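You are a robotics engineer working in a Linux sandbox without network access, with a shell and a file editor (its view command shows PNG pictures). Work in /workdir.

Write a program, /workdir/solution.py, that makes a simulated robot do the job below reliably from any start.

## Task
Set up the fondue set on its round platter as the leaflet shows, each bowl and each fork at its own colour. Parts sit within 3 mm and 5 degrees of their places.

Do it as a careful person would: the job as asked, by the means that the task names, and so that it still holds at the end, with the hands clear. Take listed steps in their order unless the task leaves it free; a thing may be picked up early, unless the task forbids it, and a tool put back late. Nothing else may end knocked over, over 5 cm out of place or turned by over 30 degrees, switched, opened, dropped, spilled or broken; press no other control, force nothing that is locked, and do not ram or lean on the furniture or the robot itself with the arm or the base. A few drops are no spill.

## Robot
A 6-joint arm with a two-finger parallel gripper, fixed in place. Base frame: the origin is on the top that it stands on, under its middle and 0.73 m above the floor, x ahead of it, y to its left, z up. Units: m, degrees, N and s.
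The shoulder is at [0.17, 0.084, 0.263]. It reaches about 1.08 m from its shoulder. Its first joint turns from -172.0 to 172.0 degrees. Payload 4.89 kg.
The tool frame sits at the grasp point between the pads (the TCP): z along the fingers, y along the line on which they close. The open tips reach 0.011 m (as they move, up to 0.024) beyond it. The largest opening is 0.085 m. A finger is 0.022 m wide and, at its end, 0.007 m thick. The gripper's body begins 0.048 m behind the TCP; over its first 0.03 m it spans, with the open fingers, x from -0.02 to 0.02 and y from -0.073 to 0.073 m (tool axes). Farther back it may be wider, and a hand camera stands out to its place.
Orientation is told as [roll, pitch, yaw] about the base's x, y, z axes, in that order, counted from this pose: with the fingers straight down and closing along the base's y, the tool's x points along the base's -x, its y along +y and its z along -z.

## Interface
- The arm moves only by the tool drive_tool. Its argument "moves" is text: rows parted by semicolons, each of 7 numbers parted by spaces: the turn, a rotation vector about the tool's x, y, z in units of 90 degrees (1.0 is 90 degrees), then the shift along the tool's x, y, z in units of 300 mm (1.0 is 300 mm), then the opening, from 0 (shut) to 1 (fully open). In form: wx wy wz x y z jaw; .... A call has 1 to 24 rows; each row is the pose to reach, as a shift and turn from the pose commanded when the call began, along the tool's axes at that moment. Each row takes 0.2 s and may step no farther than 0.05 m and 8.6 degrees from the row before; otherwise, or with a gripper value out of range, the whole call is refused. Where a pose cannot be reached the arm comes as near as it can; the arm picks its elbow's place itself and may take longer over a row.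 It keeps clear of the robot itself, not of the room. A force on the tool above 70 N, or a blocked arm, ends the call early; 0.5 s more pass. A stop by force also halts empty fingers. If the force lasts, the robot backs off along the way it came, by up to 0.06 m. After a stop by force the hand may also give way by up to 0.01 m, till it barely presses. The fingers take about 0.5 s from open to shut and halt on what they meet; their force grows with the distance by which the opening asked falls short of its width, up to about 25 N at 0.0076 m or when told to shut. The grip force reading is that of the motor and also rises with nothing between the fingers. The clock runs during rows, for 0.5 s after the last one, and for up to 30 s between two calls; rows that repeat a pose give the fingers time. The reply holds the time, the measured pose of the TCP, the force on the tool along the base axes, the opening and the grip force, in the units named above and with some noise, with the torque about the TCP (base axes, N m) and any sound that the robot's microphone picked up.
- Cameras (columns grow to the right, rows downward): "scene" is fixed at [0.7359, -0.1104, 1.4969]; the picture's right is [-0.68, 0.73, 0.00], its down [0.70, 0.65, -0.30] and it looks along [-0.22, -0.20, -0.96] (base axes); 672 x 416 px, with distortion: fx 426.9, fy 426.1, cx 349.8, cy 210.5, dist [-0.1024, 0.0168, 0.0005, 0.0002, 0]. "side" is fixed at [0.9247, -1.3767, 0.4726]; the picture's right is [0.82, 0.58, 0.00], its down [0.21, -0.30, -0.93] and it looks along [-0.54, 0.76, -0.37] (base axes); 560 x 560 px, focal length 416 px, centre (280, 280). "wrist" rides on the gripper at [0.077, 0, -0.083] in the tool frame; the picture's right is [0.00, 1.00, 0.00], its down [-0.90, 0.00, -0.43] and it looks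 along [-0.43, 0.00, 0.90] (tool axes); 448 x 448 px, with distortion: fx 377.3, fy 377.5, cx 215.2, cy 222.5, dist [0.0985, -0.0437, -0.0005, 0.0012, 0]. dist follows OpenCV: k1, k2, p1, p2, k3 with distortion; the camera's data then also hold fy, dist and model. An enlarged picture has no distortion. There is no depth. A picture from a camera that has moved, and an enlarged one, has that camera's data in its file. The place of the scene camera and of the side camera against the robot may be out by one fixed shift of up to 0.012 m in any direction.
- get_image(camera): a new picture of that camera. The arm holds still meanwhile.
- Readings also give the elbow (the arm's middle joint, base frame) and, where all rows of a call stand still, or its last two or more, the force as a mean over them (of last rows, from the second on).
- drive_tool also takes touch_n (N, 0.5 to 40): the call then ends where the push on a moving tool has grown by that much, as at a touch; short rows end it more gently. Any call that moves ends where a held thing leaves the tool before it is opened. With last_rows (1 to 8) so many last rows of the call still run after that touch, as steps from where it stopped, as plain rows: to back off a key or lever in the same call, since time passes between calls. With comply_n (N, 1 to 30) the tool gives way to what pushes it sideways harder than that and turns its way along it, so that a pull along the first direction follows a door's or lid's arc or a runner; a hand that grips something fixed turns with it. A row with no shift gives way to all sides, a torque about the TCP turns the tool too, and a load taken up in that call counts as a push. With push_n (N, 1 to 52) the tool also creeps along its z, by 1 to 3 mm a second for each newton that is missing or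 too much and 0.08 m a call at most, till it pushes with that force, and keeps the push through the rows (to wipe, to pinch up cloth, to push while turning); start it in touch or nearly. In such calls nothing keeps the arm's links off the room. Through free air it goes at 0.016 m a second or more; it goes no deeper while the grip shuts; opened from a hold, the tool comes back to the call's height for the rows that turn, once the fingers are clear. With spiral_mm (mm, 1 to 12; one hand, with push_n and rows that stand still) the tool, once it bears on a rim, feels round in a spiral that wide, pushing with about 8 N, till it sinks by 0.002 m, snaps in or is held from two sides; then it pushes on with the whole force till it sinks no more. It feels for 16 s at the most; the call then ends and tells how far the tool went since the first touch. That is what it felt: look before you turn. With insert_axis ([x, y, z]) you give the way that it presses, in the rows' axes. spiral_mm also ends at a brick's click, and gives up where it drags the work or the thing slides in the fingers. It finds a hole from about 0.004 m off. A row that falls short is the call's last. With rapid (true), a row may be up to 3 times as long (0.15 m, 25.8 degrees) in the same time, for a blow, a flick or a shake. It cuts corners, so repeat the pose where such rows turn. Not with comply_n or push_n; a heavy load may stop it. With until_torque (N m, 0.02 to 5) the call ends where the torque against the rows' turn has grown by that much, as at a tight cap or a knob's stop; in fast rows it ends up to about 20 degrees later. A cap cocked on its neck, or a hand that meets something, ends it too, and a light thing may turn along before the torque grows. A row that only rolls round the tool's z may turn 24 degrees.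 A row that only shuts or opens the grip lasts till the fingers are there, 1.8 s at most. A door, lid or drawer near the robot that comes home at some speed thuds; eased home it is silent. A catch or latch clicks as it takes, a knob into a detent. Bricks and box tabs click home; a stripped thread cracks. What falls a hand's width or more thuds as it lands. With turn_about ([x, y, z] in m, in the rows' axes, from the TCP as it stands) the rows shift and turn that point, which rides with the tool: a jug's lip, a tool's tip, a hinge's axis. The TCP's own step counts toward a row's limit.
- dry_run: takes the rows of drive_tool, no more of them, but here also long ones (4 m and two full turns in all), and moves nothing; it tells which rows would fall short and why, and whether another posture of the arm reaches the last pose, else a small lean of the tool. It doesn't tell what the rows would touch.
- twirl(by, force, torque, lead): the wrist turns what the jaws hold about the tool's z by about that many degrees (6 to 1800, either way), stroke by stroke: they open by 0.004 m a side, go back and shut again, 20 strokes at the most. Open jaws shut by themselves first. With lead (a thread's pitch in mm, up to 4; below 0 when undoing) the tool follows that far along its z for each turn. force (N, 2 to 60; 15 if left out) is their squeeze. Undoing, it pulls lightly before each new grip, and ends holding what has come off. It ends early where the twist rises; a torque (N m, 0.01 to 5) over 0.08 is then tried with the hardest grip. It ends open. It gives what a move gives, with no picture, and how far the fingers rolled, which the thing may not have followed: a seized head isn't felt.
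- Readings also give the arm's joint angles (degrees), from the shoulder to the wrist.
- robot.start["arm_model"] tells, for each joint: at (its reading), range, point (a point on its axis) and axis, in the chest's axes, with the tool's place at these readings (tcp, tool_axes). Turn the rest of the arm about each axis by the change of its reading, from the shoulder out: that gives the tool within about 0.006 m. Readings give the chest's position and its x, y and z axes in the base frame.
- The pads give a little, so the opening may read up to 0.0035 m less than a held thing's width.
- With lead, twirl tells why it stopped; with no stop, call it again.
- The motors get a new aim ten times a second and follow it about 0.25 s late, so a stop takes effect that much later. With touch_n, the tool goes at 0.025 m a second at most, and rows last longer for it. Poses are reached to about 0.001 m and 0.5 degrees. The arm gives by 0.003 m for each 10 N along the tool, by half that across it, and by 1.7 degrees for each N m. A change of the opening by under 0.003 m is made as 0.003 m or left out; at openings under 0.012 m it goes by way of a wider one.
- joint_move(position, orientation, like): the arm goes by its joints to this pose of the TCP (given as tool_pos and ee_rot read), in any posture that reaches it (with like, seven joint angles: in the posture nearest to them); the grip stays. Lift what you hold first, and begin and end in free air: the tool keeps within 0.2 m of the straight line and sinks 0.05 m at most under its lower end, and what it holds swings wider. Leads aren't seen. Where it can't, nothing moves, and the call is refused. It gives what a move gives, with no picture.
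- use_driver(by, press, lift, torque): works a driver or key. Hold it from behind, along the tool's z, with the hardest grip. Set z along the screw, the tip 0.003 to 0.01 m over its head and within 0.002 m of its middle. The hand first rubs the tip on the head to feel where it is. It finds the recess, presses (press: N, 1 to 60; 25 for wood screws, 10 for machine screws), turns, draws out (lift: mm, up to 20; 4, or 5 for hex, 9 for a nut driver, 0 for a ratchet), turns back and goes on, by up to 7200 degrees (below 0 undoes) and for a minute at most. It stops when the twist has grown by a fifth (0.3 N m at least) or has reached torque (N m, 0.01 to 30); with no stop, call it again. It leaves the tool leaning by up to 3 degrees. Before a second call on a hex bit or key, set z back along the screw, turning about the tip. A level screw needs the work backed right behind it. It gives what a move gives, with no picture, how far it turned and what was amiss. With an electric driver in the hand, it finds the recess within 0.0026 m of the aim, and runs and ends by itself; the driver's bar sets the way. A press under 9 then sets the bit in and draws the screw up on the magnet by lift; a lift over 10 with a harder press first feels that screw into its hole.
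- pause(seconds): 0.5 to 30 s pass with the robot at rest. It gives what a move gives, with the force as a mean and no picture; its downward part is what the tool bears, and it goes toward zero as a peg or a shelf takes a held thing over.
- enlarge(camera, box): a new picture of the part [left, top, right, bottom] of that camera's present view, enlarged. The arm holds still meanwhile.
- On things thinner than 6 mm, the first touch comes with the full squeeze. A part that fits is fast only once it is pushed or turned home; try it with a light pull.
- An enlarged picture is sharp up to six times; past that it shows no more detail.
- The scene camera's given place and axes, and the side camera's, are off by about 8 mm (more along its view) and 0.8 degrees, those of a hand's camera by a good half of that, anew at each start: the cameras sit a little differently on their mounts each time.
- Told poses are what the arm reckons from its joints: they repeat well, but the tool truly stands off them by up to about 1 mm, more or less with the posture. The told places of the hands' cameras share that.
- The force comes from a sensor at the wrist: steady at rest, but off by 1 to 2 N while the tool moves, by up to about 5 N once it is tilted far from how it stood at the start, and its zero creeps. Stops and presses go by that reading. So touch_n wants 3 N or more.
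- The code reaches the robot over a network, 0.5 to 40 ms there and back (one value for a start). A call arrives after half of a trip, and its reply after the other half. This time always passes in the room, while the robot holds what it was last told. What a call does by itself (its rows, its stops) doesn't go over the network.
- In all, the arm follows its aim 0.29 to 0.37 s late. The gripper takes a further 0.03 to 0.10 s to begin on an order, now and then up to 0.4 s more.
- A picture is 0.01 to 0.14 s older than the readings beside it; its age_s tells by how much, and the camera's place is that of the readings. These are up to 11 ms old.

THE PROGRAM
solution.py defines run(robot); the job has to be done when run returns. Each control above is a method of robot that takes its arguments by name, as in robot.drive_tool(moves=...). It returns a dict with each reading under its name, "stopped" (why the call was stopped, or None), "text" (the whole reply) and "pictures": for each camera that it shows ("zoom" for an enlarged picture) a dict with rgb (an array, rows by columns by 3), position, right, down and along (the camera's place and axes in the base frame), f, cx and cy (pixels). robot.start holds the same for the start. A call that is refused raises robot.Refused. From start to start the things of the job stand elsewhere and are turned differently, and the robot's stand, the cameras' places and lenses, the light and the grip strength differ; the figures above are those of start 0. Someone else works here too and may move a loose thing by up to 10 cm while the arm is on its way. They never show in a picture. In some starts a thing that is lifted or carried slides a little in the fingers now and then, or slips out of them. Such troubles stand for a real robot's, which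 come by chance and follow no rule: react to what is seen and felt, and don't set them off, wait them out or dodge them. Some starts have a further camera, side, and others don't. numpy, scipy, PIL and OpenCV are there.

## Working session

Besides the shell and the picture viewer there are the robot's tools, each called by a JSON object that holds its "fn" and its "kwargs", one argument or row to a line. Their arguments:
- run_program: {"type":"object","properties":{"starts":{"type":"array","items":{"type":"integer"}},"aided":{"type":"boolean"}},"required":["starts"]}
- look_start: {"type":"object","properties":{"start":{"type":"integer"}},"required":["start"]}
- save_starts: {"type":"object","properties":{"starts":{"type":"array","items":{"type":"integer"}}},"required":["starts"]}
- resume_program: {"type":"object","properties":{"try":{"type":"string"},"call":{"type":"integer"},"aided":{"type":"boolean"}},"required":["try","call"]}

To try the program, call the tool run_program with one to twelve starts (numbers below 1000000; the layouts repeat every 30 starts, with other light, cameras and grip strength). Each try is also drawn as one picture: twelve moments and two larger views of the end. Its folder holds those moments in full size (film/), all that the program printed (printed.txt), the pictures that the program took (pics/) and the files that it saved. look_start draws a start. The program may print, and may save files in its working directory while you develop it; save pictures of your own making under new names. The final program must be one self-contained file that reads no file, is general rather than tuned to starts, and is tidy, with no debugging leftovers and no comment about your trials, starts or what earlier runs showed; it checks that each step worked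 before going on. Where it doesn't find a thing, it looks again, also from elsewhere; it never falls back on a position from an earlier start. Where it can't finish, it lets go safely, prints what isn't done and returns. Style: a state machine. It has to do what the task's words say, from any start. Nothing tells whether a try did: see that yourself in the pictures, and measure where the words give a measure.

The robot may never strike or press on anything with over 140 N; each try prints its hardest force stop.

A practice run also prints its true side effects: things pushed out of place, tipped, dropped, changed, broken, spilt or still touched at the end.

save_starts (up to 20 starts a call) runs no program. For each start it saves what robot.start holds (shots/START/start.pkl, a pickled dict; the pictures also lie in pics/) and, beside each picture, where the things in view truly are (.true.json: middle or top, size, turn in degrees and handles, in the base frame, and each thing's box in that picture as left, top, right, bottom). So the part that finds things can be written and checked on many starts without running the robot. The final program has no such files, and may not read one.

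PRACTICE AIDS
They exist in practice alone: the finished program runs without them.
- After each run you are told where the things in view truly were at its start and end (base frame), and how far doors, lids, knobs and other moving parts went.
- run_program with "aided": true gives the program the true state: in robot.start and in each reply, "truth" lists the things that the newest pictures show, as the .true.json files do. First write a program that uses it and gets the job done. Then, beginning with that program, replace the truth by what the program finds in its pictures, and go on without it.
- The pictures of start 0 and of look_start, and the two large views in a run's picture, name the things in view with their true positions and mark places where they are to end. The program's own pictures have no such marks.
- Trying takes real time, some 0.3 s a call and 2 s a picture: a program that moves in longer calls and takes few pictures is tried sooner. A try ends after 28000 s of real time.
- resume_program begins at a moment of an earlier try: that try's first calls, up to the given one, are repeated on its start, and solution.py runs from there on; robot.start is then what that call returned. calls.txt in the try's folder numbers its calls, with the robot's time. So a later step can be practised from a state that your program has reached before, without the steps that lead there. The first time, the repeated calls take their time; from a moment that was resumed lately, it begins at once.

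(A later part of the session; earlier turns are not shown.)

View /workdir/tmp/scenes0.png

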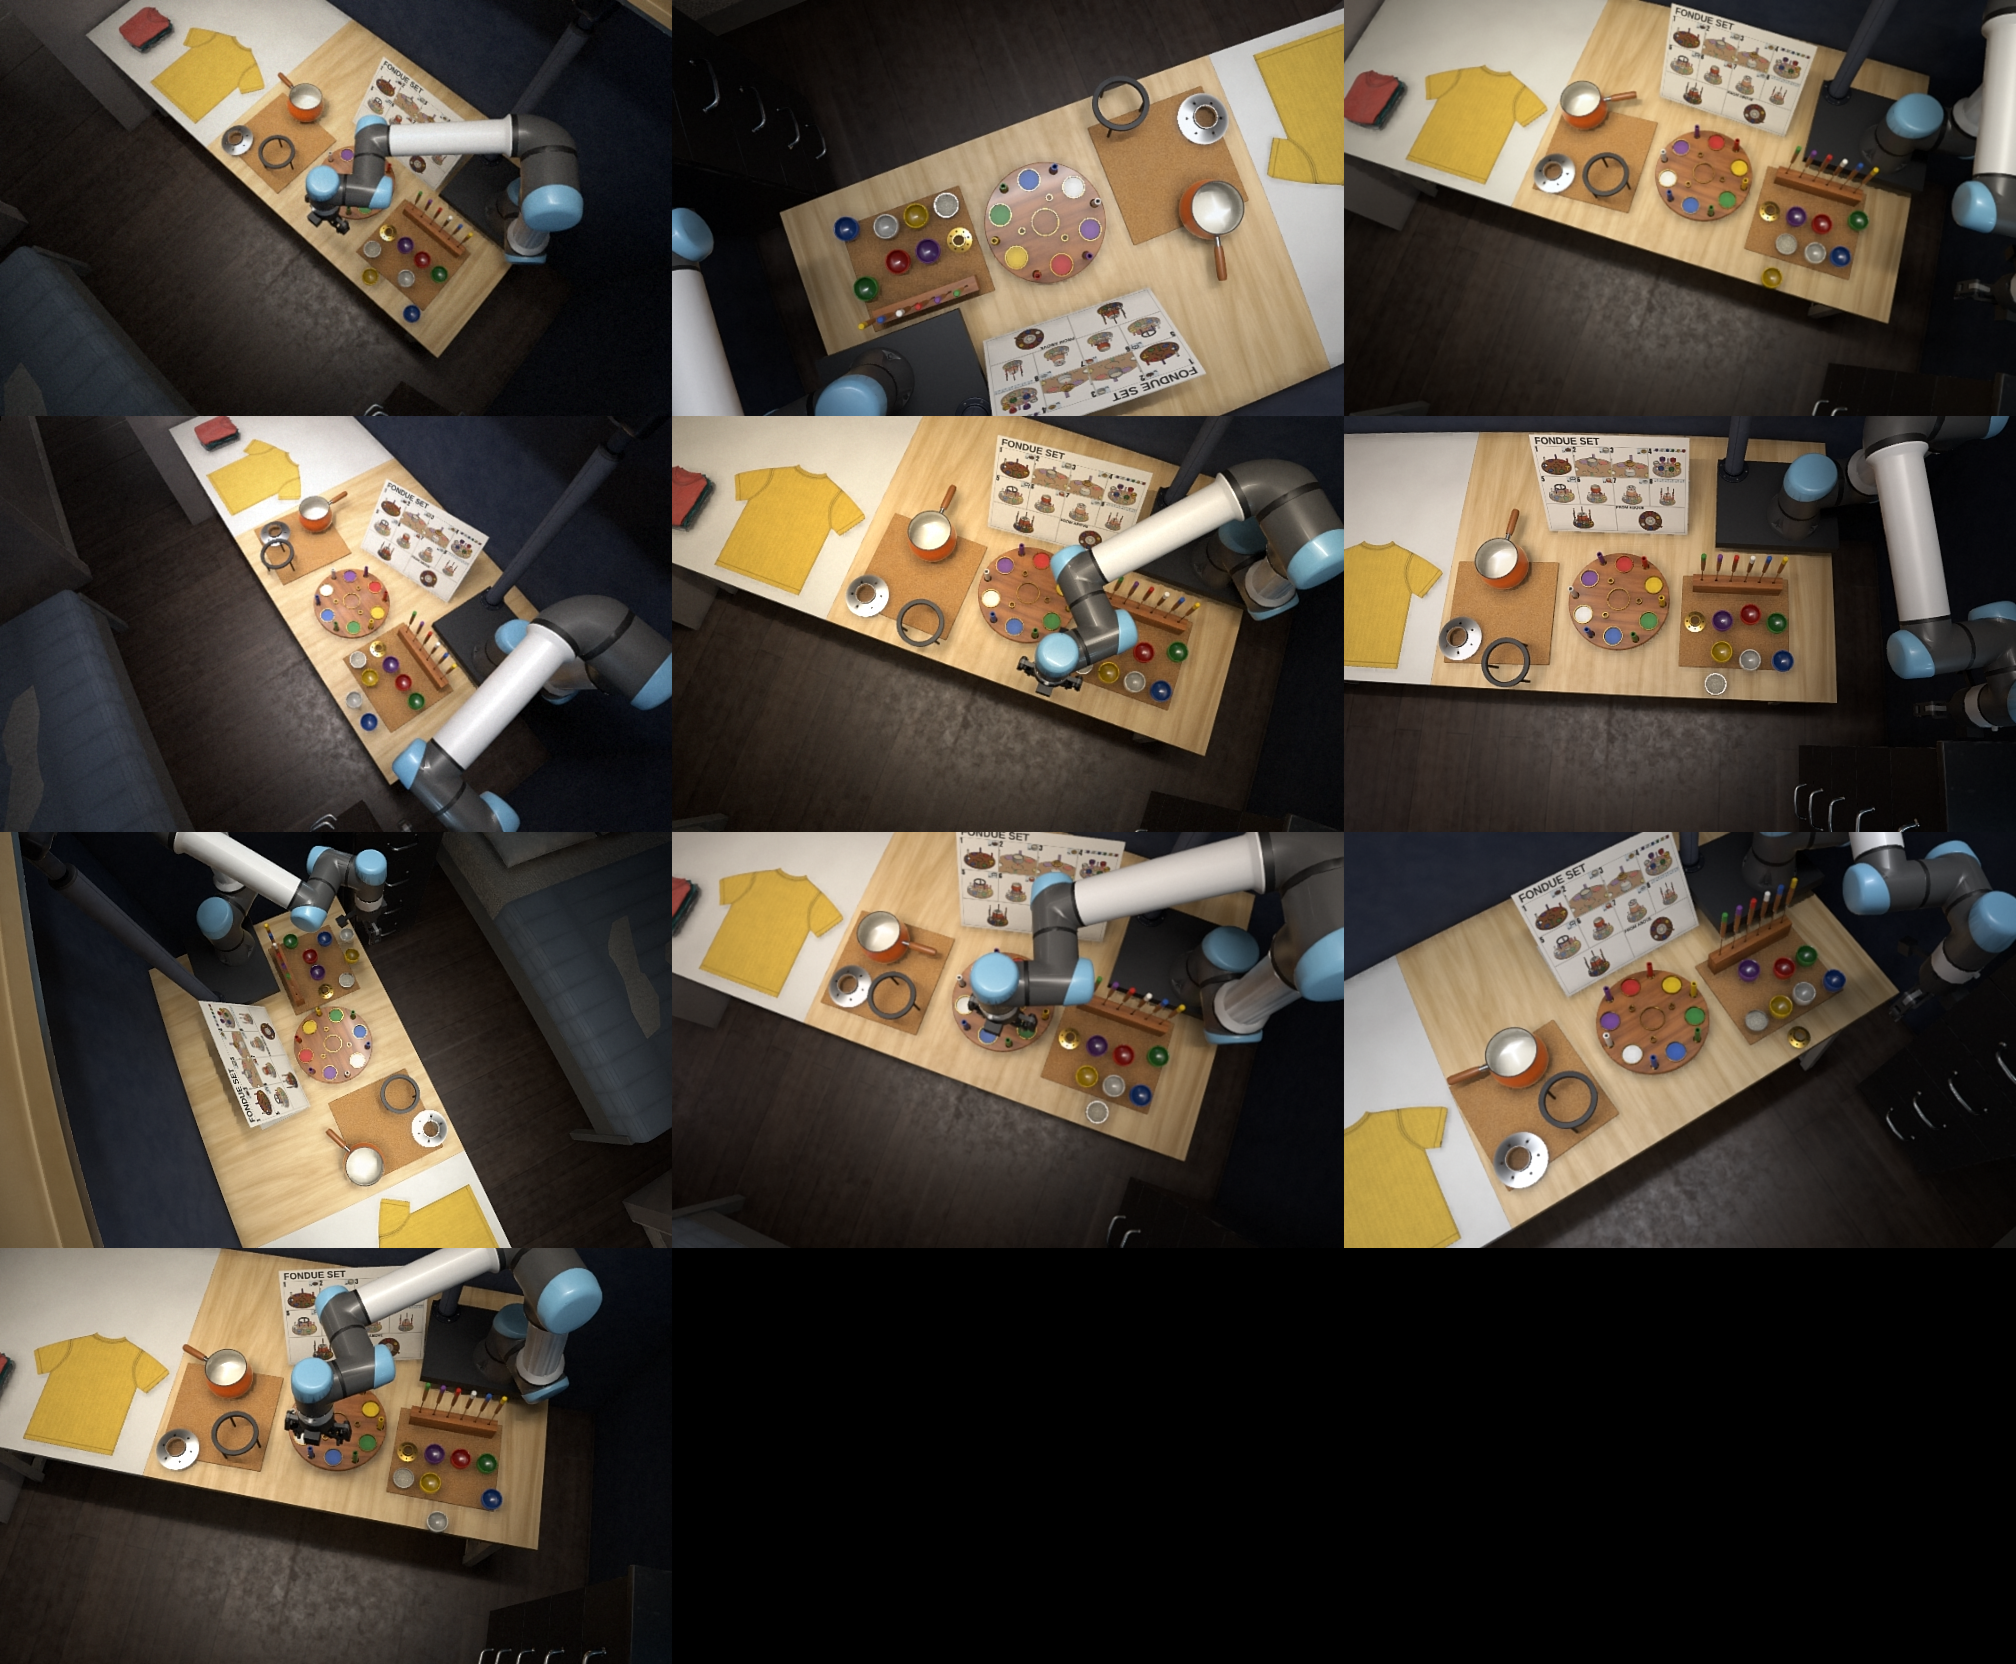

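View /workdir/tmp/scenes1.png

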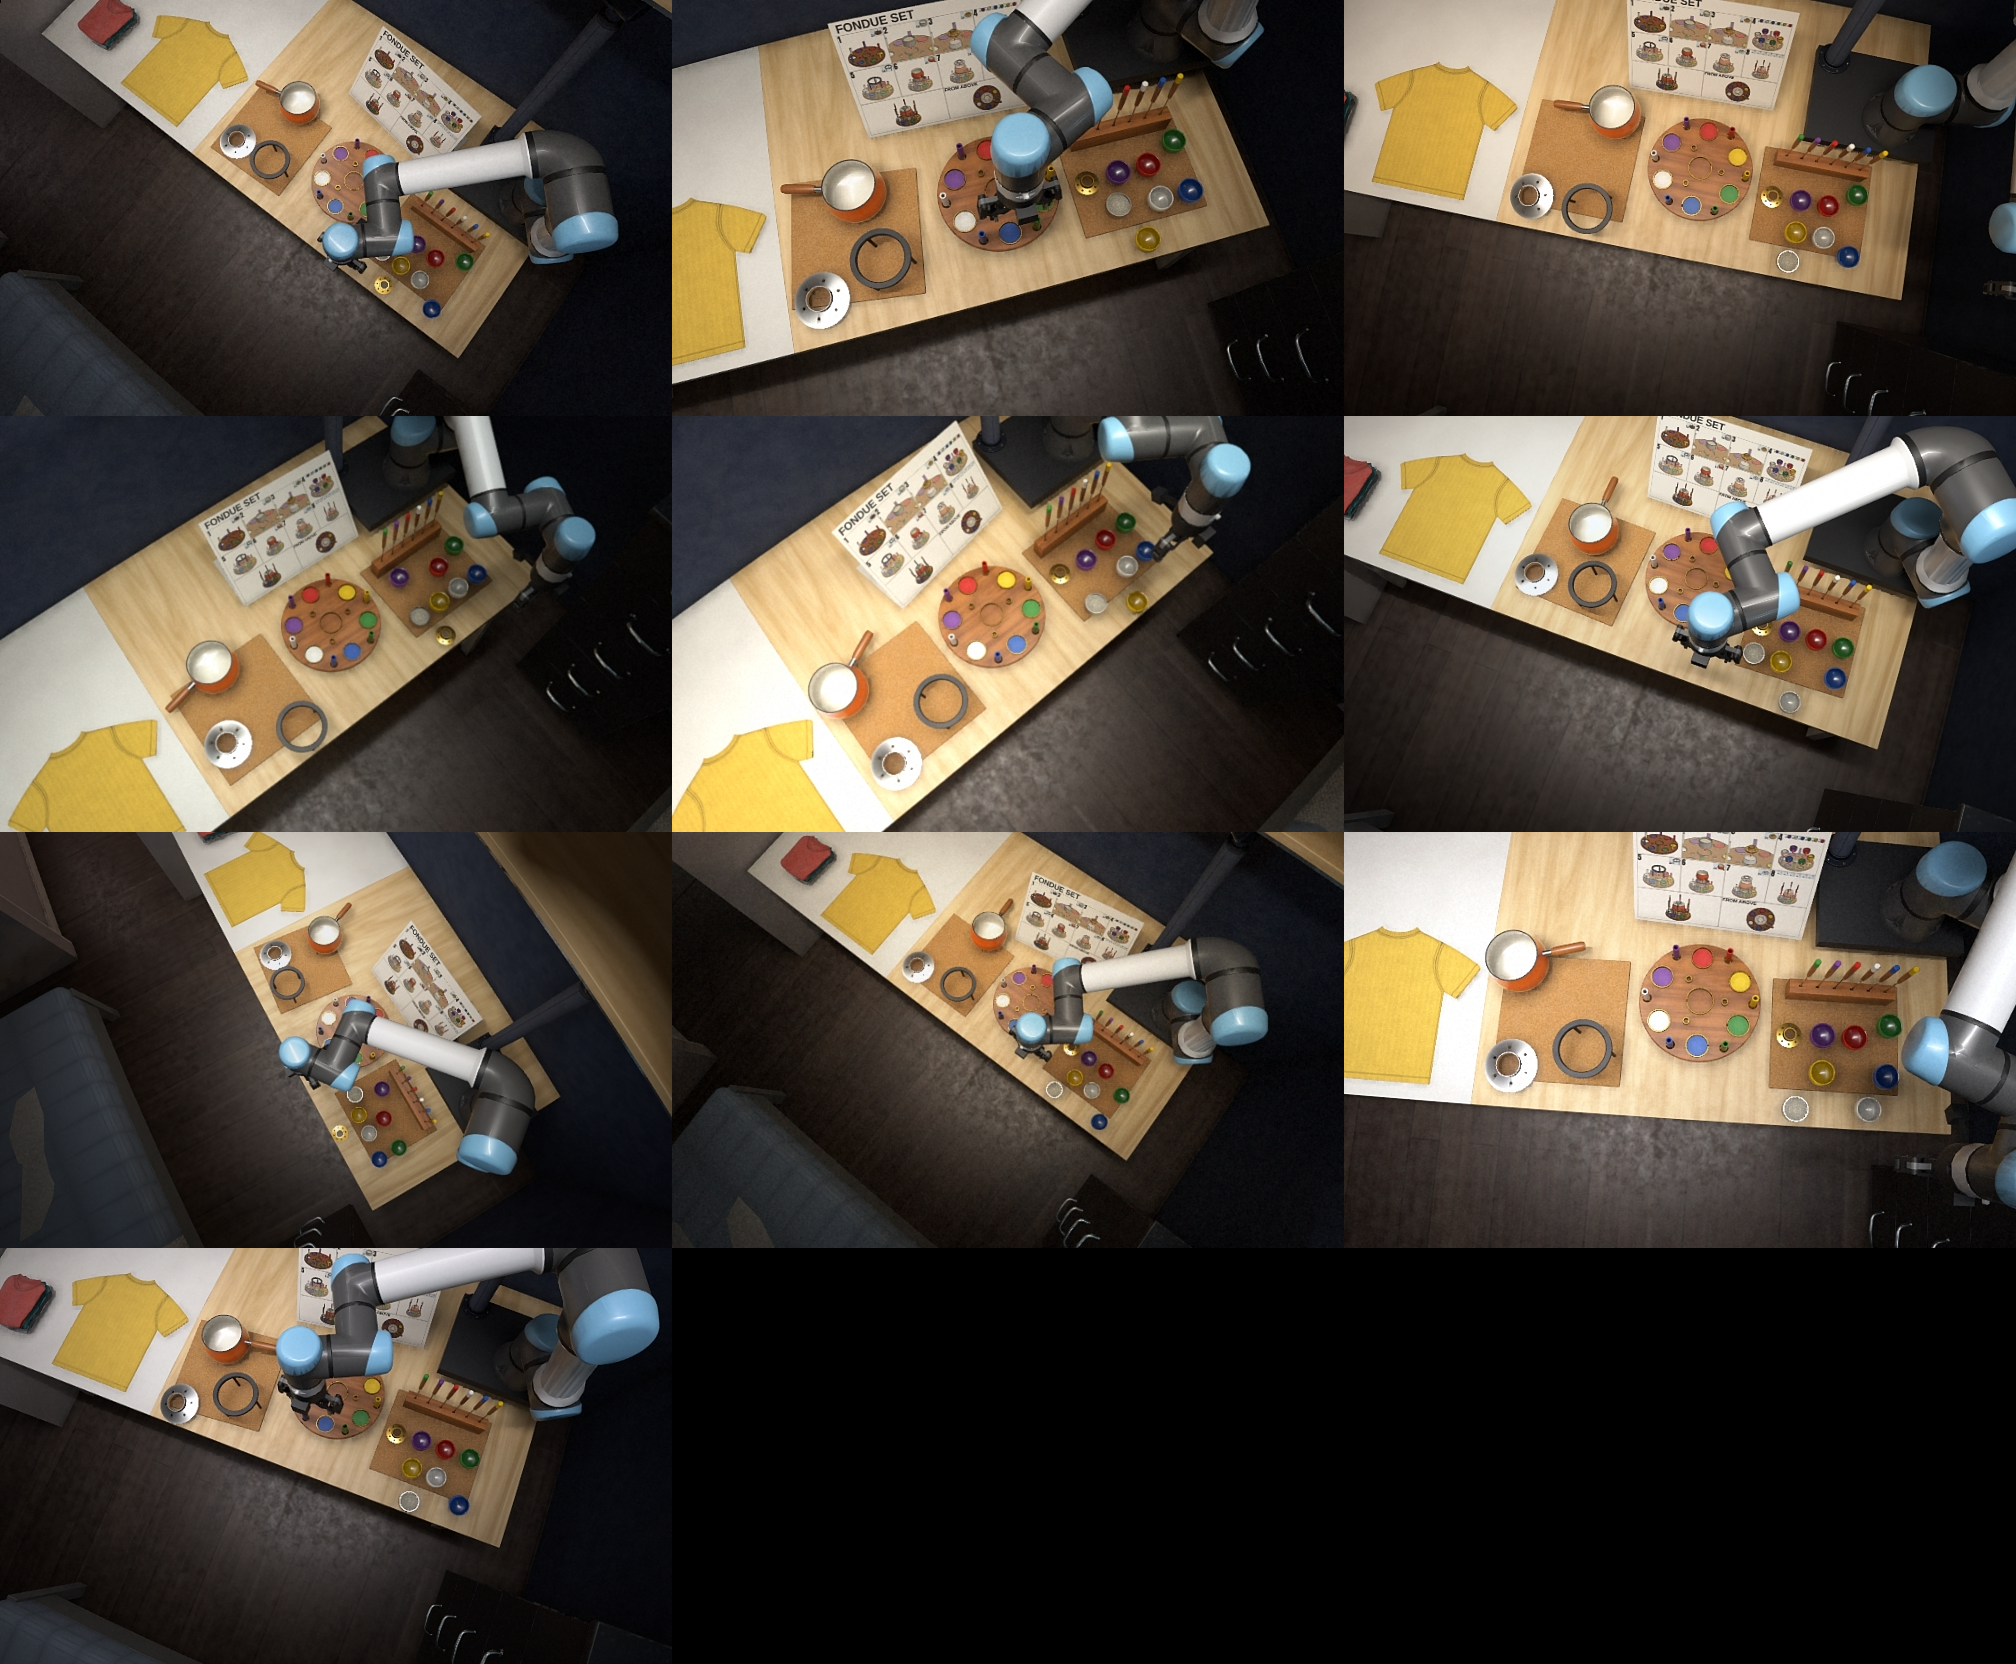

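View /workdir/tmp/scenes2.png

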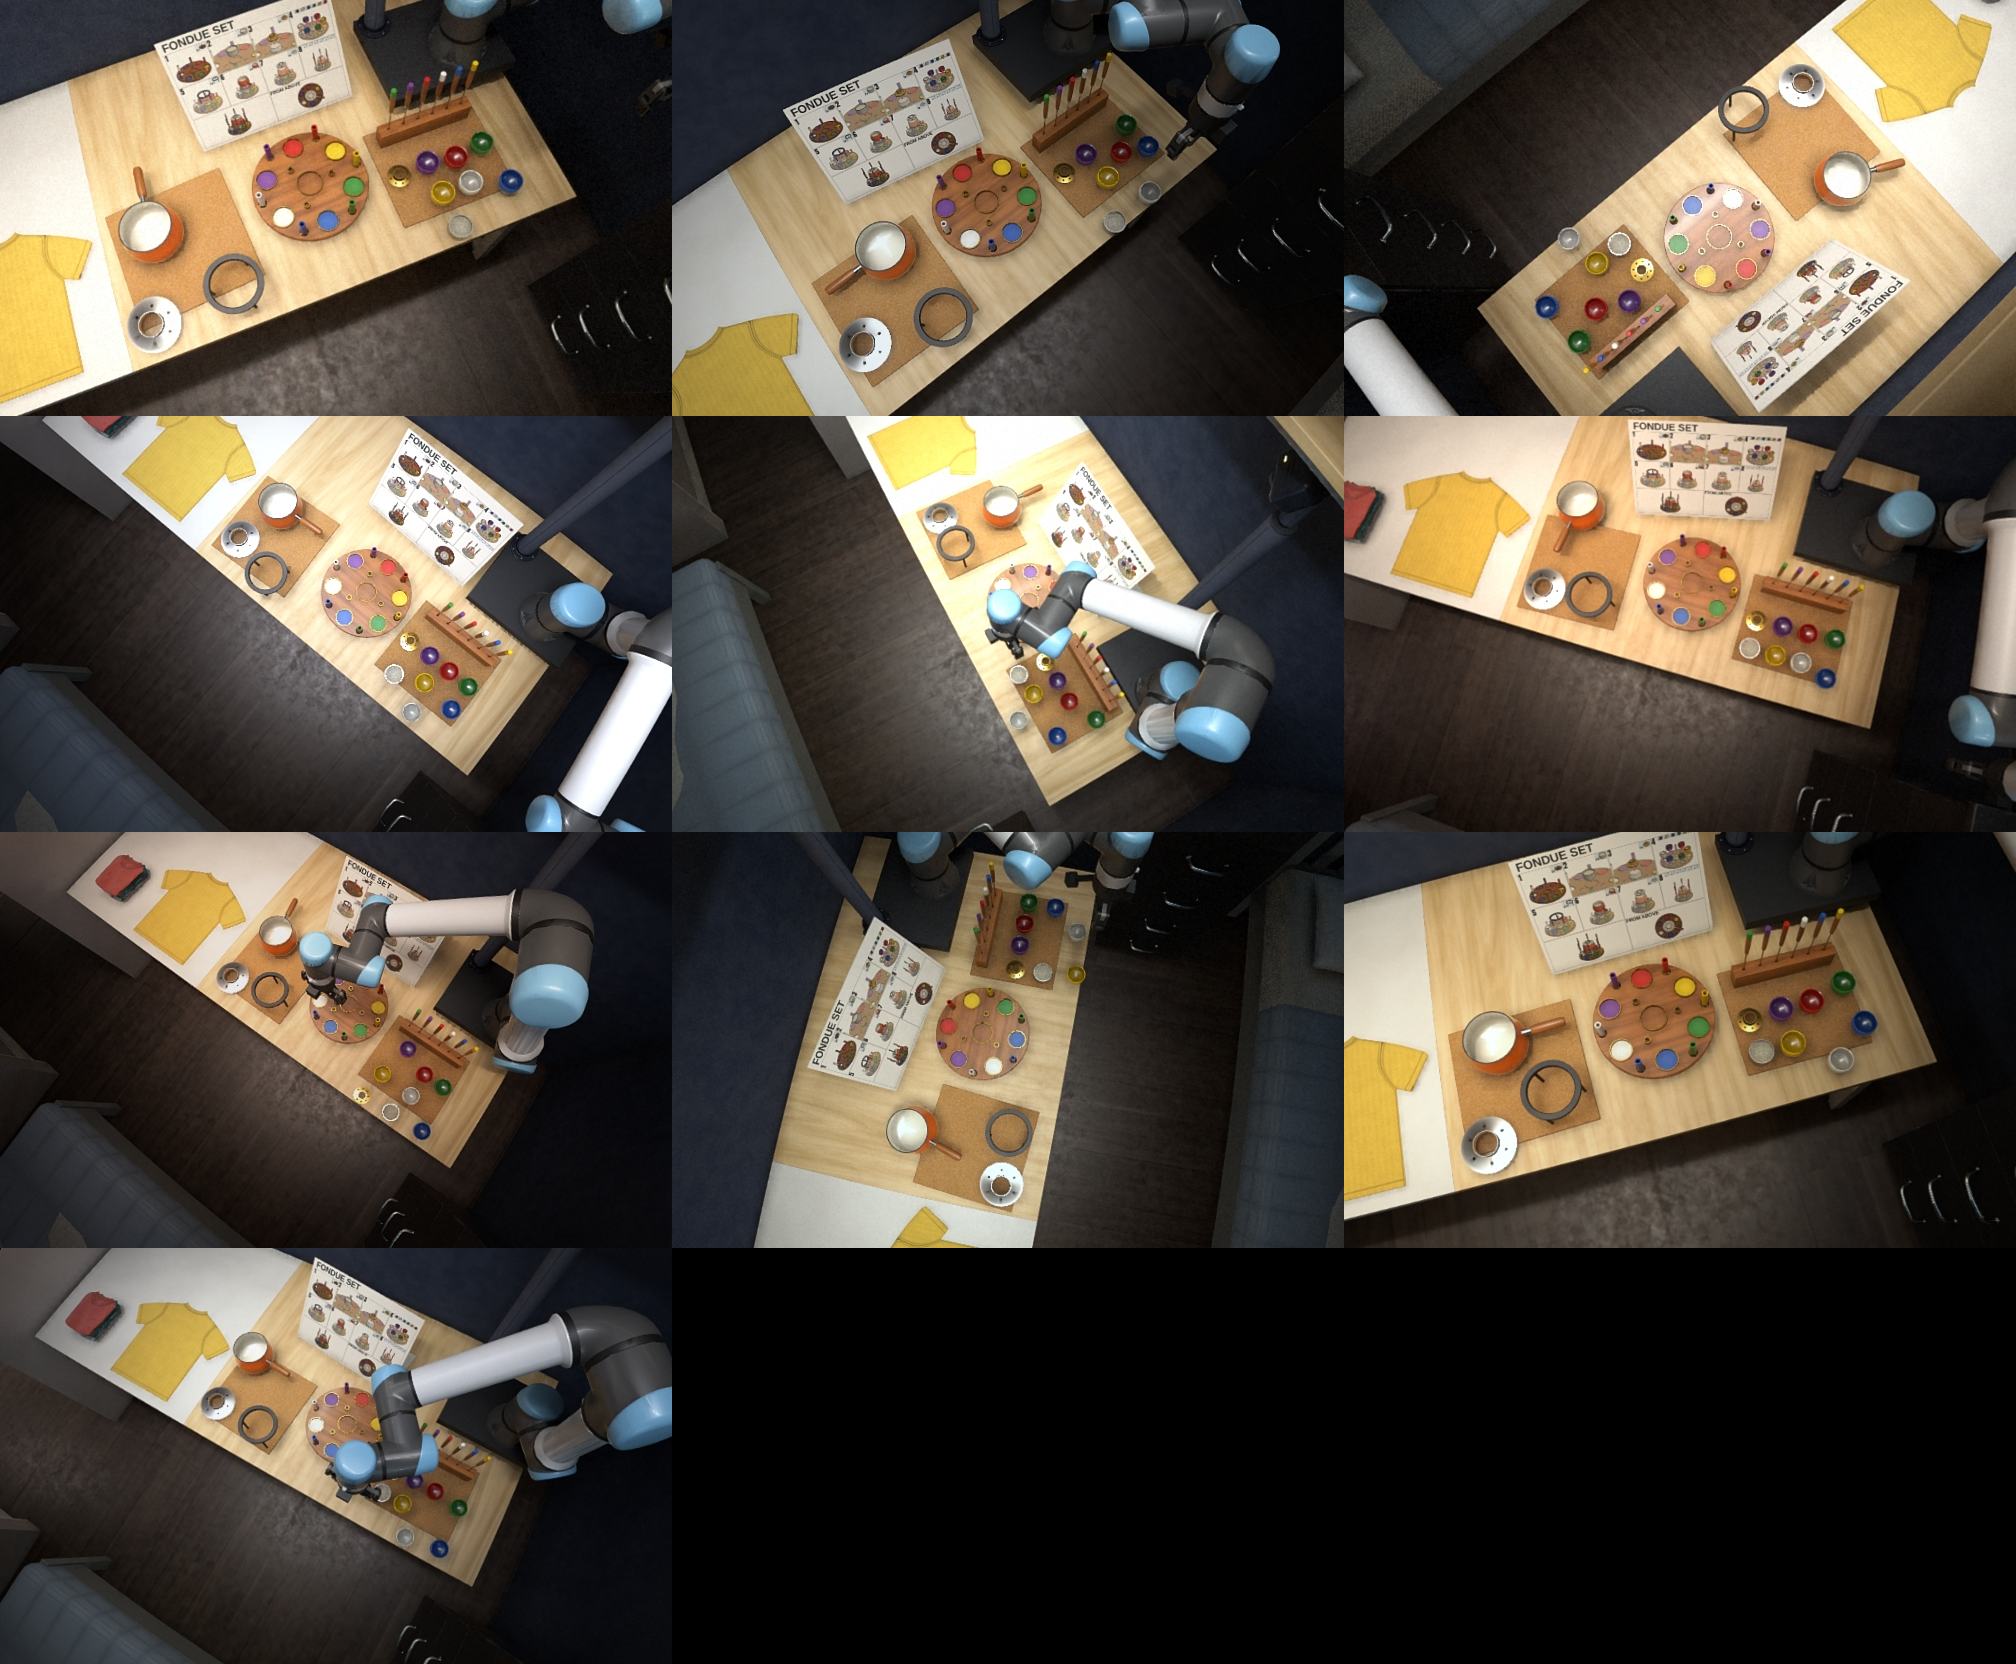

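```bash
cd /workdir; cat > solution.py <<'E'
import numpy as np, cv2
def run(robot):
    print([k for k in robot.start], [a for a in dir(robot) if not a.startswith('_')])
    for name,cam,box in [('leaf','scene',[175,10,355,130]),('l1','scene',[185,25,275,70]),('l2','scene',[265,25,355,70]),('l3','scene',[185,60,275,120]),('l4','scene',[265,60,355,120]),('plat','scene',[215,125,335,245]),('tray','scene',[330,130,470,290]),('mat','scene',[85,85,235,280])]:
        r=robot.enlarge(camera=cam,box=box)
        p=r['pictures']['zoom']
        print(name,{k:(v if k!='rgb' else v.shape) for k,v in p.items()}, r['time_s'], list(r))
        cv2.imwrite(f'z_{name}.png',p['rgb'][...,::-1])
    print(r['text'])
E
```

```text
(no output)
```

{"fn": "run_program", "kwargs": {
  "starts": [5],
  "aided": true
}}

```text
start 5: the program crashed; ended at 0 s after 1 calls; force stops 0; side effects: none; picture: runs/004_start5/film.png
truly, at the start (base frame, m): fondue platter middle [0.301, -0.483, 0.041], turned 86.0 degrees; spirit burner middle [0.531, -0.201, 0.015], turned 21.0 degrees; burner top middle [0.355, -0.263, 0.02], turned 90.0 degrees; iron pot stand middle [0.502, -0.759, 0.047], turned 40.0 degrees; fondue pot middle [0.167, -0.821, 0.051], turned 173.0 degrees; splash ring middle [0.432, -0.934, 0.022], turned 5.0 degrees; red sauce bowl middle [0.333, -0.109, 0.026], turned 179.0 degrees; red fondue fork middle [0.247, -0.17, 0.123], turned 90.0 degrees; yellow sauce bowl middle [0.443, -0.187, 0.026], turned 90.0 degrees; yellow fondue fork middle [0.246, -0.05, 0.123], turned 90.0 degrees; green sauce bowl middle [0.355, -0.035, 0.026], turned 90.0 degrees; green fondue fork middle [0.247, -0.25, 0.123], turned 90.0 degrees; blue sauce bowl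 middle [0.462, -0.019, 0.026], turned 73.0 degrees; blue fondue fork middle [0.247, -0.09, 0.123], turned 90.0 degrees; white sauce bowl middle [0.463, -0.109, 0.026], turned -82.0 degrees; white fondue fork middle [0.247, -0.13, 0.123], turned 90.0 degrees
truly, at the end (base frame, m): fondue platter middle [0.301, -0.483, 0.041], turned 86.0 degrees; spirit burner middle [0.531, -0.201, 0.015], turned 21.0 degrees; burner top middle [0.355, -0.263, 0.02], turned 90.0 degrees; iron pot stand middle [0.502, -0.759, 0.047], turned 40.0 degrees; fondue pot middle [0.167, -0.821, 0.051], turned 173.0 degrees; splash ring middle [0.432, -0.934, 0.022], turned 5.0 degrees; red sauce bowl middle [0.333, -0.109, 0.026], turned 179.0 degrees; red fondue fork middle [0.247, -0.17, 0.123], turned 90.0 degrees; yellow sauce bowl middle [0.443, -0.187, 0.026], turned 90.0 degrees; yellow fondue fork middle [0.246, -0.05, 0.123], turned 90.0 degrees; green sauce bowl middle [0.355, -0.035, 0.026], turned 90.0 degrees; green fondue fork middle [0.247, -0.25, 0.123], turned 90.0 degrees; blue sauce bowl middle [0.462, -0.019, 0.026], turned 73.0 degrees; blue fondue fork middle [0.247, -0.09, 0.123], turned 90.0 degrees; white sauce bowl middle [0.463, -0.109, 0.026], turned -82.0 degrees; white fondue fork middle [0.247, -0.13, 0.123], turned 90.0 degrees
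['stopped', 'text', 'time_s', 'tool_pos', 'ee_rot', 'force', 'torque', 'finger_gap', 'gripper_force', 'joint angles', 'elbow', 'chest position', 'chest axes', 'truth', 'pictures', 'arm_model'] ['Refused', 'start']
Traceback (most recent call last):
  File "solution.py", line 7, in run
    print(name,{k:(v if k!='rgb' else v.shape) for k,v in p.items()}, r['time_s'], list(r))
                                                                      ~^^^^^^^^^^
KeyError: 'time_s'
```

```bash
cd /workdir; sed -i "s/, r\['time_s'\], list(r))/, list(r))/" solution.py
```

```text
(no output)
```

{"fn": "run_program", "kwargs": {
  "starts": [5]
}}

```text
start 5: the program ran to its end; ended at 0 s after 8 calls; force stops 0; side effects: none; picture: runs/005_start5/film.png
truly, at the start (base frame, m): fondue platter middle [0.301, -0.483, 0.041], turned 86.0 degrees; spirit burner middle [0.531, -0.201, 0.015], turned 21.0 degrees; burner top middle [0.355, -0.263, 0.02], turned 90.0 degrees; iron pot stand middle [0.502, -0.759, 0.047], turned 40.0 degrees; fondue pot middle [0.167, -0.821, 0.051], turned 173.0 degrees; splash ring middle [0.432, -0.934, 0.022], turned 5.0 degrees; red sauce bowl middle [0.333, -0.109, 0.026], turned 179.0 degrees; red fondue fork middle [0.247, -0.17, 0.123], turned 90.0 degrees; yellow sauce bowl middle [0.443, -0.187, 0.026], turned 90.0 degrees; yellow fondue fork middle [0.246, -0.05, 0.123], turned 90.0 degrees; green sauce bowl middle [0.355, -0.035, 0.026], turned 90.0 degrees; green fondue fork middle [0.247, -0.25, 0.123], turned 90.0 degrees; blue sauce bowl middle [0.462, -0.019, 0.026], turned 73.0 degrees; blue fondue fork middle [0.247, -0.09, 0.123], turned 90.0 degrees; white sauce bowl middle [0.463, -0.109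, 0.026], turned -82.0 degrees; white fondue fork middle [0.247, -0.13, 0.123], turned 90.0 degrees
truly, at the end (base frame, m): fondue platter middle [0.301, -0.483, 0.041], turned 86.0 degrees; spirit burner middle [0.531, -0.201, 0.015], turned 21.0 degrees; burner top middle [0.355, -0.263, 0.02], turned 90.0 degrees; iron pot stand middle [0.502, -0.759, 0.047], turned 40.0 degrees; fondue pot middle [0.167, -0.821, 0.051], turned 173.0 degrees; splash ring middle [0.432, -0.934, 0.022], turned 5.0 degrees; red sauce bowl middle [0.333, -0.109, 0.026], turned 179.0 degrees; red fondue fork middle [0.247, -0.17, 0.123], turned 90.0 degrees; yellow sauce bowl middle [0.443, -0.187, 0.026], turned 90.0 degrees; yellow fondue fork middle [0.246, -0.05, 0.123], turned 90.0 degrees; green sauce bowl middle [0.355, -0.035, 0.026], turned 90.0 degrees; green fondue fork middle [0.247, -0.25, 0.123], turned 90.0 degrees; blue sauce bowl middle [0.462, -0.019, 0.026], turned 73.0 degrees; blue fondue fork middle [0.247, -0.09, 0.123], turned 90.0 degrees; white sauce bowl middle [0.463, -0.109, 0.026], turned -82.0 degrees; white fondue fork middle [0.247, -0.13, 0.123], turned 90.0 degrees
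, cx and cy of its own', 'pictures']
l1 {'position': array([ 0.6888, -0.2673,  1.2514]), 'right': array([-0.0383,  0.9993,  0.    ]), 'down': array([ 0.9671,  0.0371, -0.2519]), 'along': array([-0.2517, -0.0097, -0.9678]), 'f': 3235.5, 'cx': 1211.4, 'cy': 1399.0, 'age_s': 0.076, 'rgb': (416, 672, 3)} ['stopped', 'text', '7.12 times; it has an f, cx and cy of its own', 'pictures']
l2 {'position': array([ 0.6888, -0.2673,  1.2514]), 'right': array([-0.0383,  0.9993,  0.    ]), 'down': array([ 0.9671,  0.0371, -0.2519]), 'along': array([-0.2517, -0.0097, -0.9678]), 'f': 3322.2, 'cx': 633.3, 'cy': 1422.2, 'age_s': 0.093, 'rgb': (416, 672, 3)} ['stopped', 'text', '7.31 times; it has an f, cx and cy of its own', 'pictures']
l3 {'position': array([ 0.6888, -0.2673,  1.2514]), 'right': array([-0.0383,  0.9993,  0.    ]), 'down': array([ 0.9671,  0.0371, -0.2519]), 'along': array([-0.2517, -0.0097, -0.9678]), 'f': 2982.8, 'cx': 1138.3, 'cy': 1015.7, 'age_s': 0.11, 'rgb': (416, 672, 3)} ['stopped', 'text', '6.56 times; it has an f, cx and cy of its own', 'pictures']
l4 {'position': array([ 0.6888, -0.2673,  1.2514]), 'right': array([-0.0383,  0.9993,  0.    ]), 'down': array([ 0.9671,  0.0371, -0.2519]), 'along': array([-0.2517, -0.0097, -0.9678]), 'f': 3048.6, 'cx': 607.2, 'cy': 1027.0, 'age_s': 0.093, 'rgb': (416, 672, 3)} ['stopped', 'text', '6.71 times; it has an f, cx and cy of its own', 'pictures']
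plat {'position': array([ 0.6888, -0.2673,  1.2514]), 'right': array([-0.0383,  0.9993,  0.    ]), 'down': array([ 0.9671,  0.0371, -0.2519]), 'along': array([-0.2517, -0.0097, -0.9678]), 'f': 1554.0, 'cx': 594.7, 'cy': 296.8, 'age_s': 0.099, 'rgb': (416, 672, 3)} ['stopped', 'text', '3.42 times; it has an f, cx and cy of its own', 'pictures']
tray {'position': array([ 0.6888, -0.2673,  1.2514]), 'right': array([-0.0383,  0.9993,  0.    ]), 'down': array([ 0.9671,  0.0371, -0.2519]), 'along': array([-0.2517, -0.0097, -0.9678]), 'f': 1167.3, 'cx': 205.4, 'cy': 209.3, 'age_s': 0.082, 'rgb': (416, 672, 3)} ['stopped', 'text', '2.57 times; it has an f, cx and cy of its own', 'pictures']
mat {'position': array([ 0.6888, -0.2673,  1.2514]), 'right': array([-0.0383,  0.9993,  0.    ]), 'down': array([ 0.9671,  0.0371, -0.2519]), 'along': array([-0.2517, -0.0097, -0.9678]), 'f': 927.5, 'cx': 736.5, 'cy': 268.5, 'age_s': 0.099, 'rgb': (416, 672, 3)} ['stopped', 'text', '2.04 times; it has an f, cx and cy of its own', 'pictures']
2.04 times; it has an f, cx and cy of its own
```

```bash
cd /workdir; ls -R runs/005_start5 | head -70; cat runs/005_start5/calls.txt; python3 -c "
import cv2,numpy as np
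d='runs/005_start5/'
I=lambda n:cv2.imread(d+f'z_{n}.png')
cv2.imwrite('tmp/a.png',cv2.resize(np.vstack([np.hstack([I('l1'),I('l2')]),np.hstack([I('l3'),I('l4')])]),None,fx=1.4,fy=1.4,interpolation=cv2.INTER_CUBIC))
cv2.imwrite('tmp/b.png',np.vstack([np.hstack([I('leaf'),I('plat')]),np.hstack([I('tray'),I('mat')])]))
"
```

```text
runs/005_start5:
calls.txt
film
film.png
pics
printed.txt
solution.py
z_l1.png
z_l2.png
z_l3.png
z_l4.png
z_leaf.png
z_mat.png
z_plat.png
z_tray.png

runs/005_start5/film:
00_0s.png
01_0s.png
02_0s.png
03_0s.png
04_0s.png
05_0s.png
06_0s.png
07_0s.png
08_0s.png
09_0s.png
10_0s.png
11_0s.png

runs/005_start5/pics:
000_scene.json
000_scene.png
000_side.json
000_side.png
000_wrist.json
000_wrist.png
001_zoom.json
001_zoom.png
002_zoom.json
002_zoom.png
003_zoom.json
003_zoom.png
004_zoom.json
004_zoom.png
005_zoom.json
005_zoom.png
006_zoom.json
006_zoom.png
007_zoom.json
007_zoom.png
008_zoom.json
008_zoom.png
1 0.0 s enlarge
2 0.1 s enlarge
3 0.1 s enlarge
4 0.2 s enlarge
5 0.2 s enlarge
6 0.3 s enlarge
7 0.3 s enlarge
8 0.4 s enlarge
```

View /workdir/tmp/a.png

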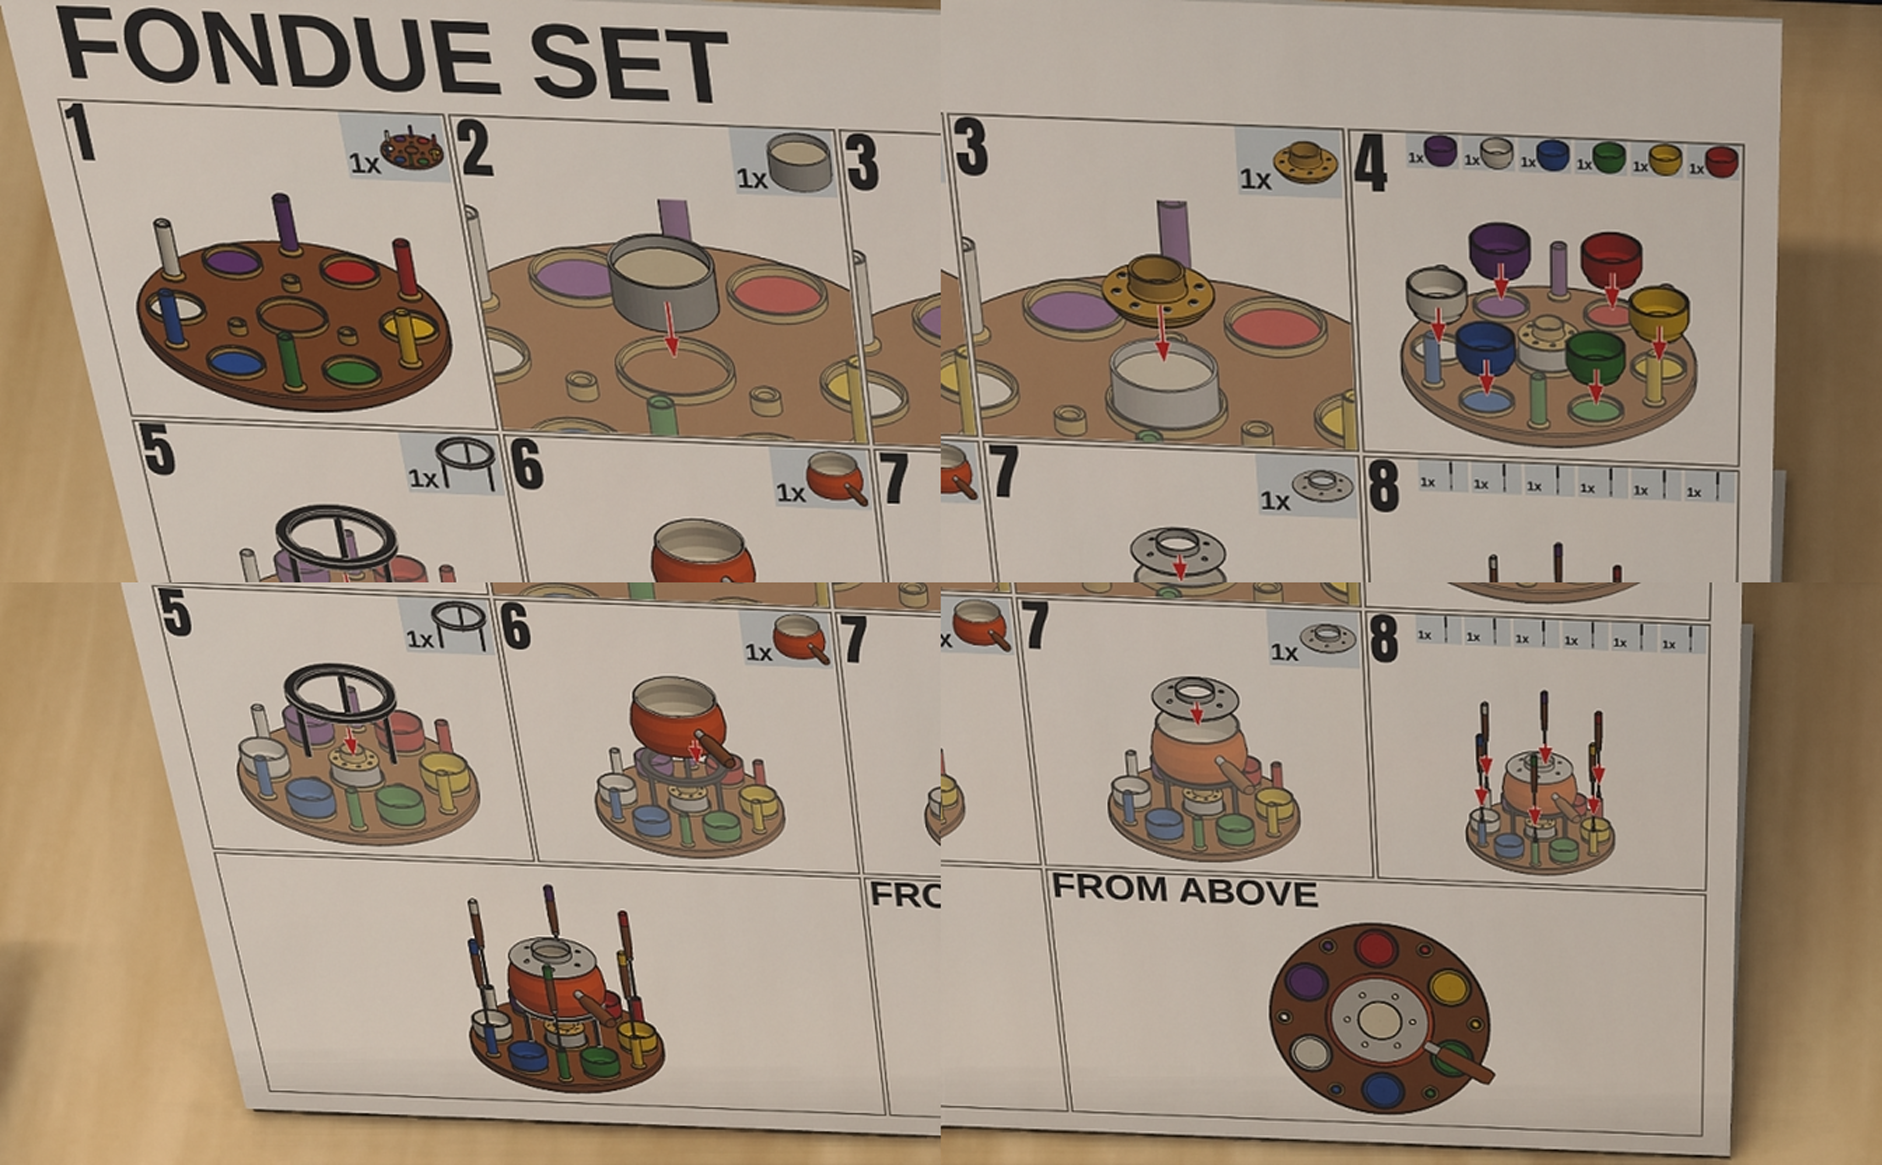

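View /workdir/tmp/b.png

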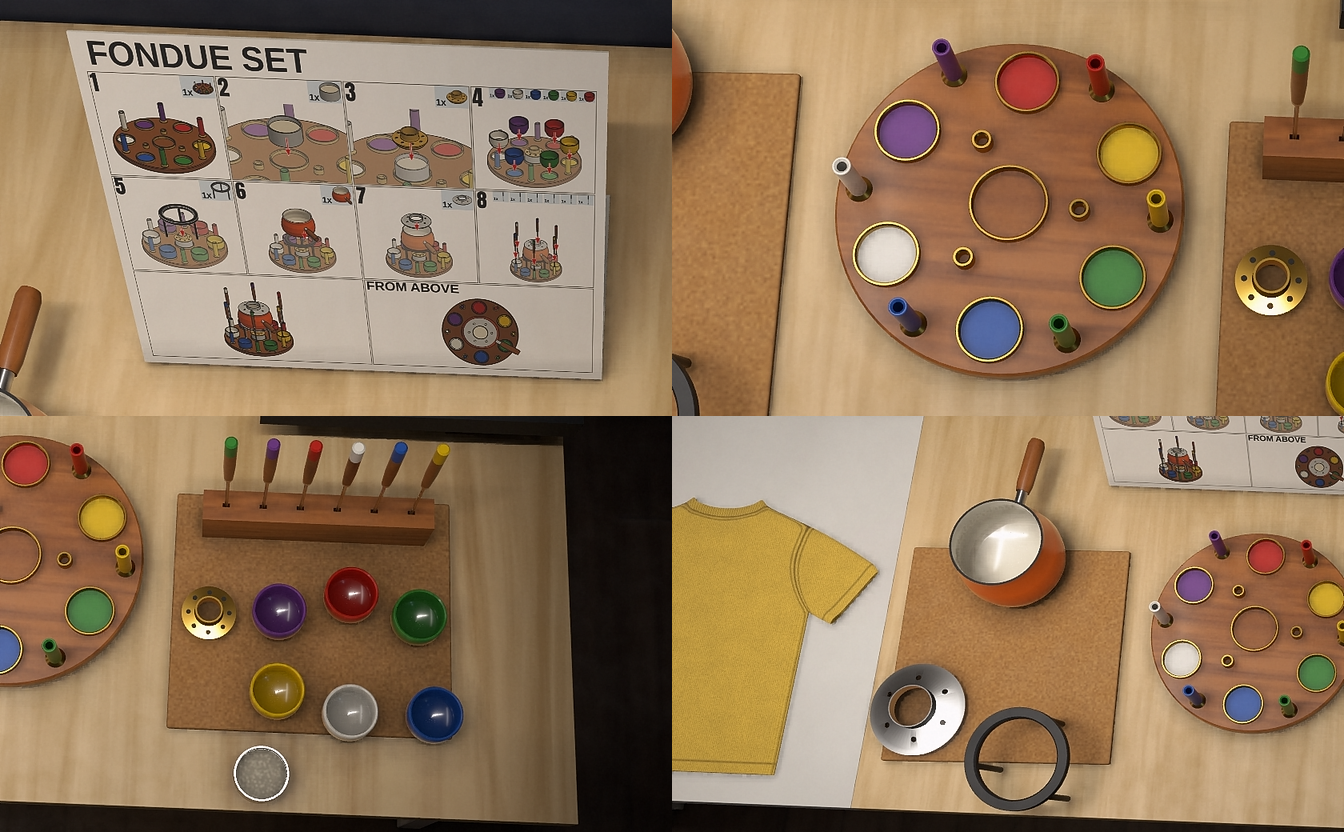

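```bash
cd /workdir; mkdir -p dev
cat > dev/explib.py <<'E'
import numpy as np, cv2, pickle, time
from scipy.spatial.transform import Rotation as Rot
R0=np.diag([-1.,1,-1])
def rot(yaw=0,pitch=0,roll=0): return Rot.from_euler('xyz',[roll,pitch,yaw],degrees=True).as_matrix()@R0
CAMP=np.array([0.077,0,-0.083]); CAMA=np.array([-0.431,0,0.9024])
class A:
    def __init__(s,robot):
        s.r=robot; s.log=[]; s.take(robot.start,'start'); s.jaw=min(1,s.last['finger_gap']/0.085)
    def take(s,r,tag):
        if 'tool_pos' in r:
            s.last=r; s.p=np.array(r['tool_pos']); e=r['ee_rot']; s.R=rot(e[2],e[1],e[0])
        s.log.append((tag,r)); return r
    def go(s,p=None,R=None,jaw=None,step=0.045,hold=0,tag='go',quiet=True,**kw):
        p=s.p if p is None else np.array(p,float); R=s.R if R is None else R
        if jaw is not None: s.jaw=jaw
        while True:
            d=s.R.T@(p-s.p); w=Rot.from_matrix(s.R.T@R).as_rotvec(degrees=True)
            n=max(1,int(np.ceil(max(np.linalg.norm(d)/step,np.linalg.norm(w)/8))))
            m=min(n,24-hold)
            ks=list(range(1,m+1))+[m]*hold
            rows=';'.join(' '.join(f'{v:.5f}' for v in [*(w*k/n/90),*(d*k/n/.3),s.jaw]) for k in ks)
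            t=time.time()
            r=s.take(s.r.drive_tool(moves=rows,**kw),tag)
            if not quiet or r['stopped']:
                print(tag,'t',r['time_s'],'err mm',np.round((s.p-p)*1e3,1),'p',r['tool_pos'],'rot',r['ee_rot'],'F',r['force'],'T',r['torque'],'gap',r['finger_gap'],r['gripper_force'],'stop',r['stopped'],list(r.get('pictures',{})),f'{time.time()-t:.1f}s')
            if m==n or r['stopped']: return r
    def view(s,target,dist,yaw,off,**kw):
        R=rot(yaw)@Rot.from_euler('y',25.53-off,degrees=True).as_matrix()
        cam=np.array(target)-dist*(R@CAMA)
        return s.go(cam-R@CAMP,R,**kw)
    def pic(s,tag,cam='wrist'):
        return s.take(s.r.get_image(camera=cam),tag)
    def zoom(s,tag,box,cam='wrist'):
        return s.take(s.r.enlarge(camera=cam,box=[int(b) for b in box]),tag)
    def save(s): pickle.dump(s.log,open('log.pkl','wb'))
E
cat dev/explib.py > solution.py; cat >> solution.py <<'E'
def run(robot):
    a=A(robot)
    T={t['name']:t for t in robot.start['truth']}
    print(robot.start['truth'][:2])
    c=np.array(T['fondue platter']['centre']); c[2]=0.015
    a.go([0.5,0,0.42],quiet=False)
    print(a.last['text'])
    for yaw,off,d in [(0,0,.45),(-90,0,.45),(-180,0,.45),(-180,30,.4),(-120,30,.4),(-60,25,.4),(0,25,.4),(60,25,.4),(60,0,.33)]:
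        a.view(c,d,yaw,off,quiet=False,hold=2)
        print(a.last['joint angles'],a.last['elbow'])
        t=time.time(); r=a.pic(f'plat{yaw}_{off}'); print(time.time()-t,list(r))
        if (yaw,off) in [(0,0),(-180,30)]:
            for i,b in enumerate([(80,80,224,224),(224,80,368,224),(80,224,224,368),(224,224,368,368)]): a.zoom(f'platz{yaw}_{i}',b)
    a.save()
E
```

```text
(no output)
```

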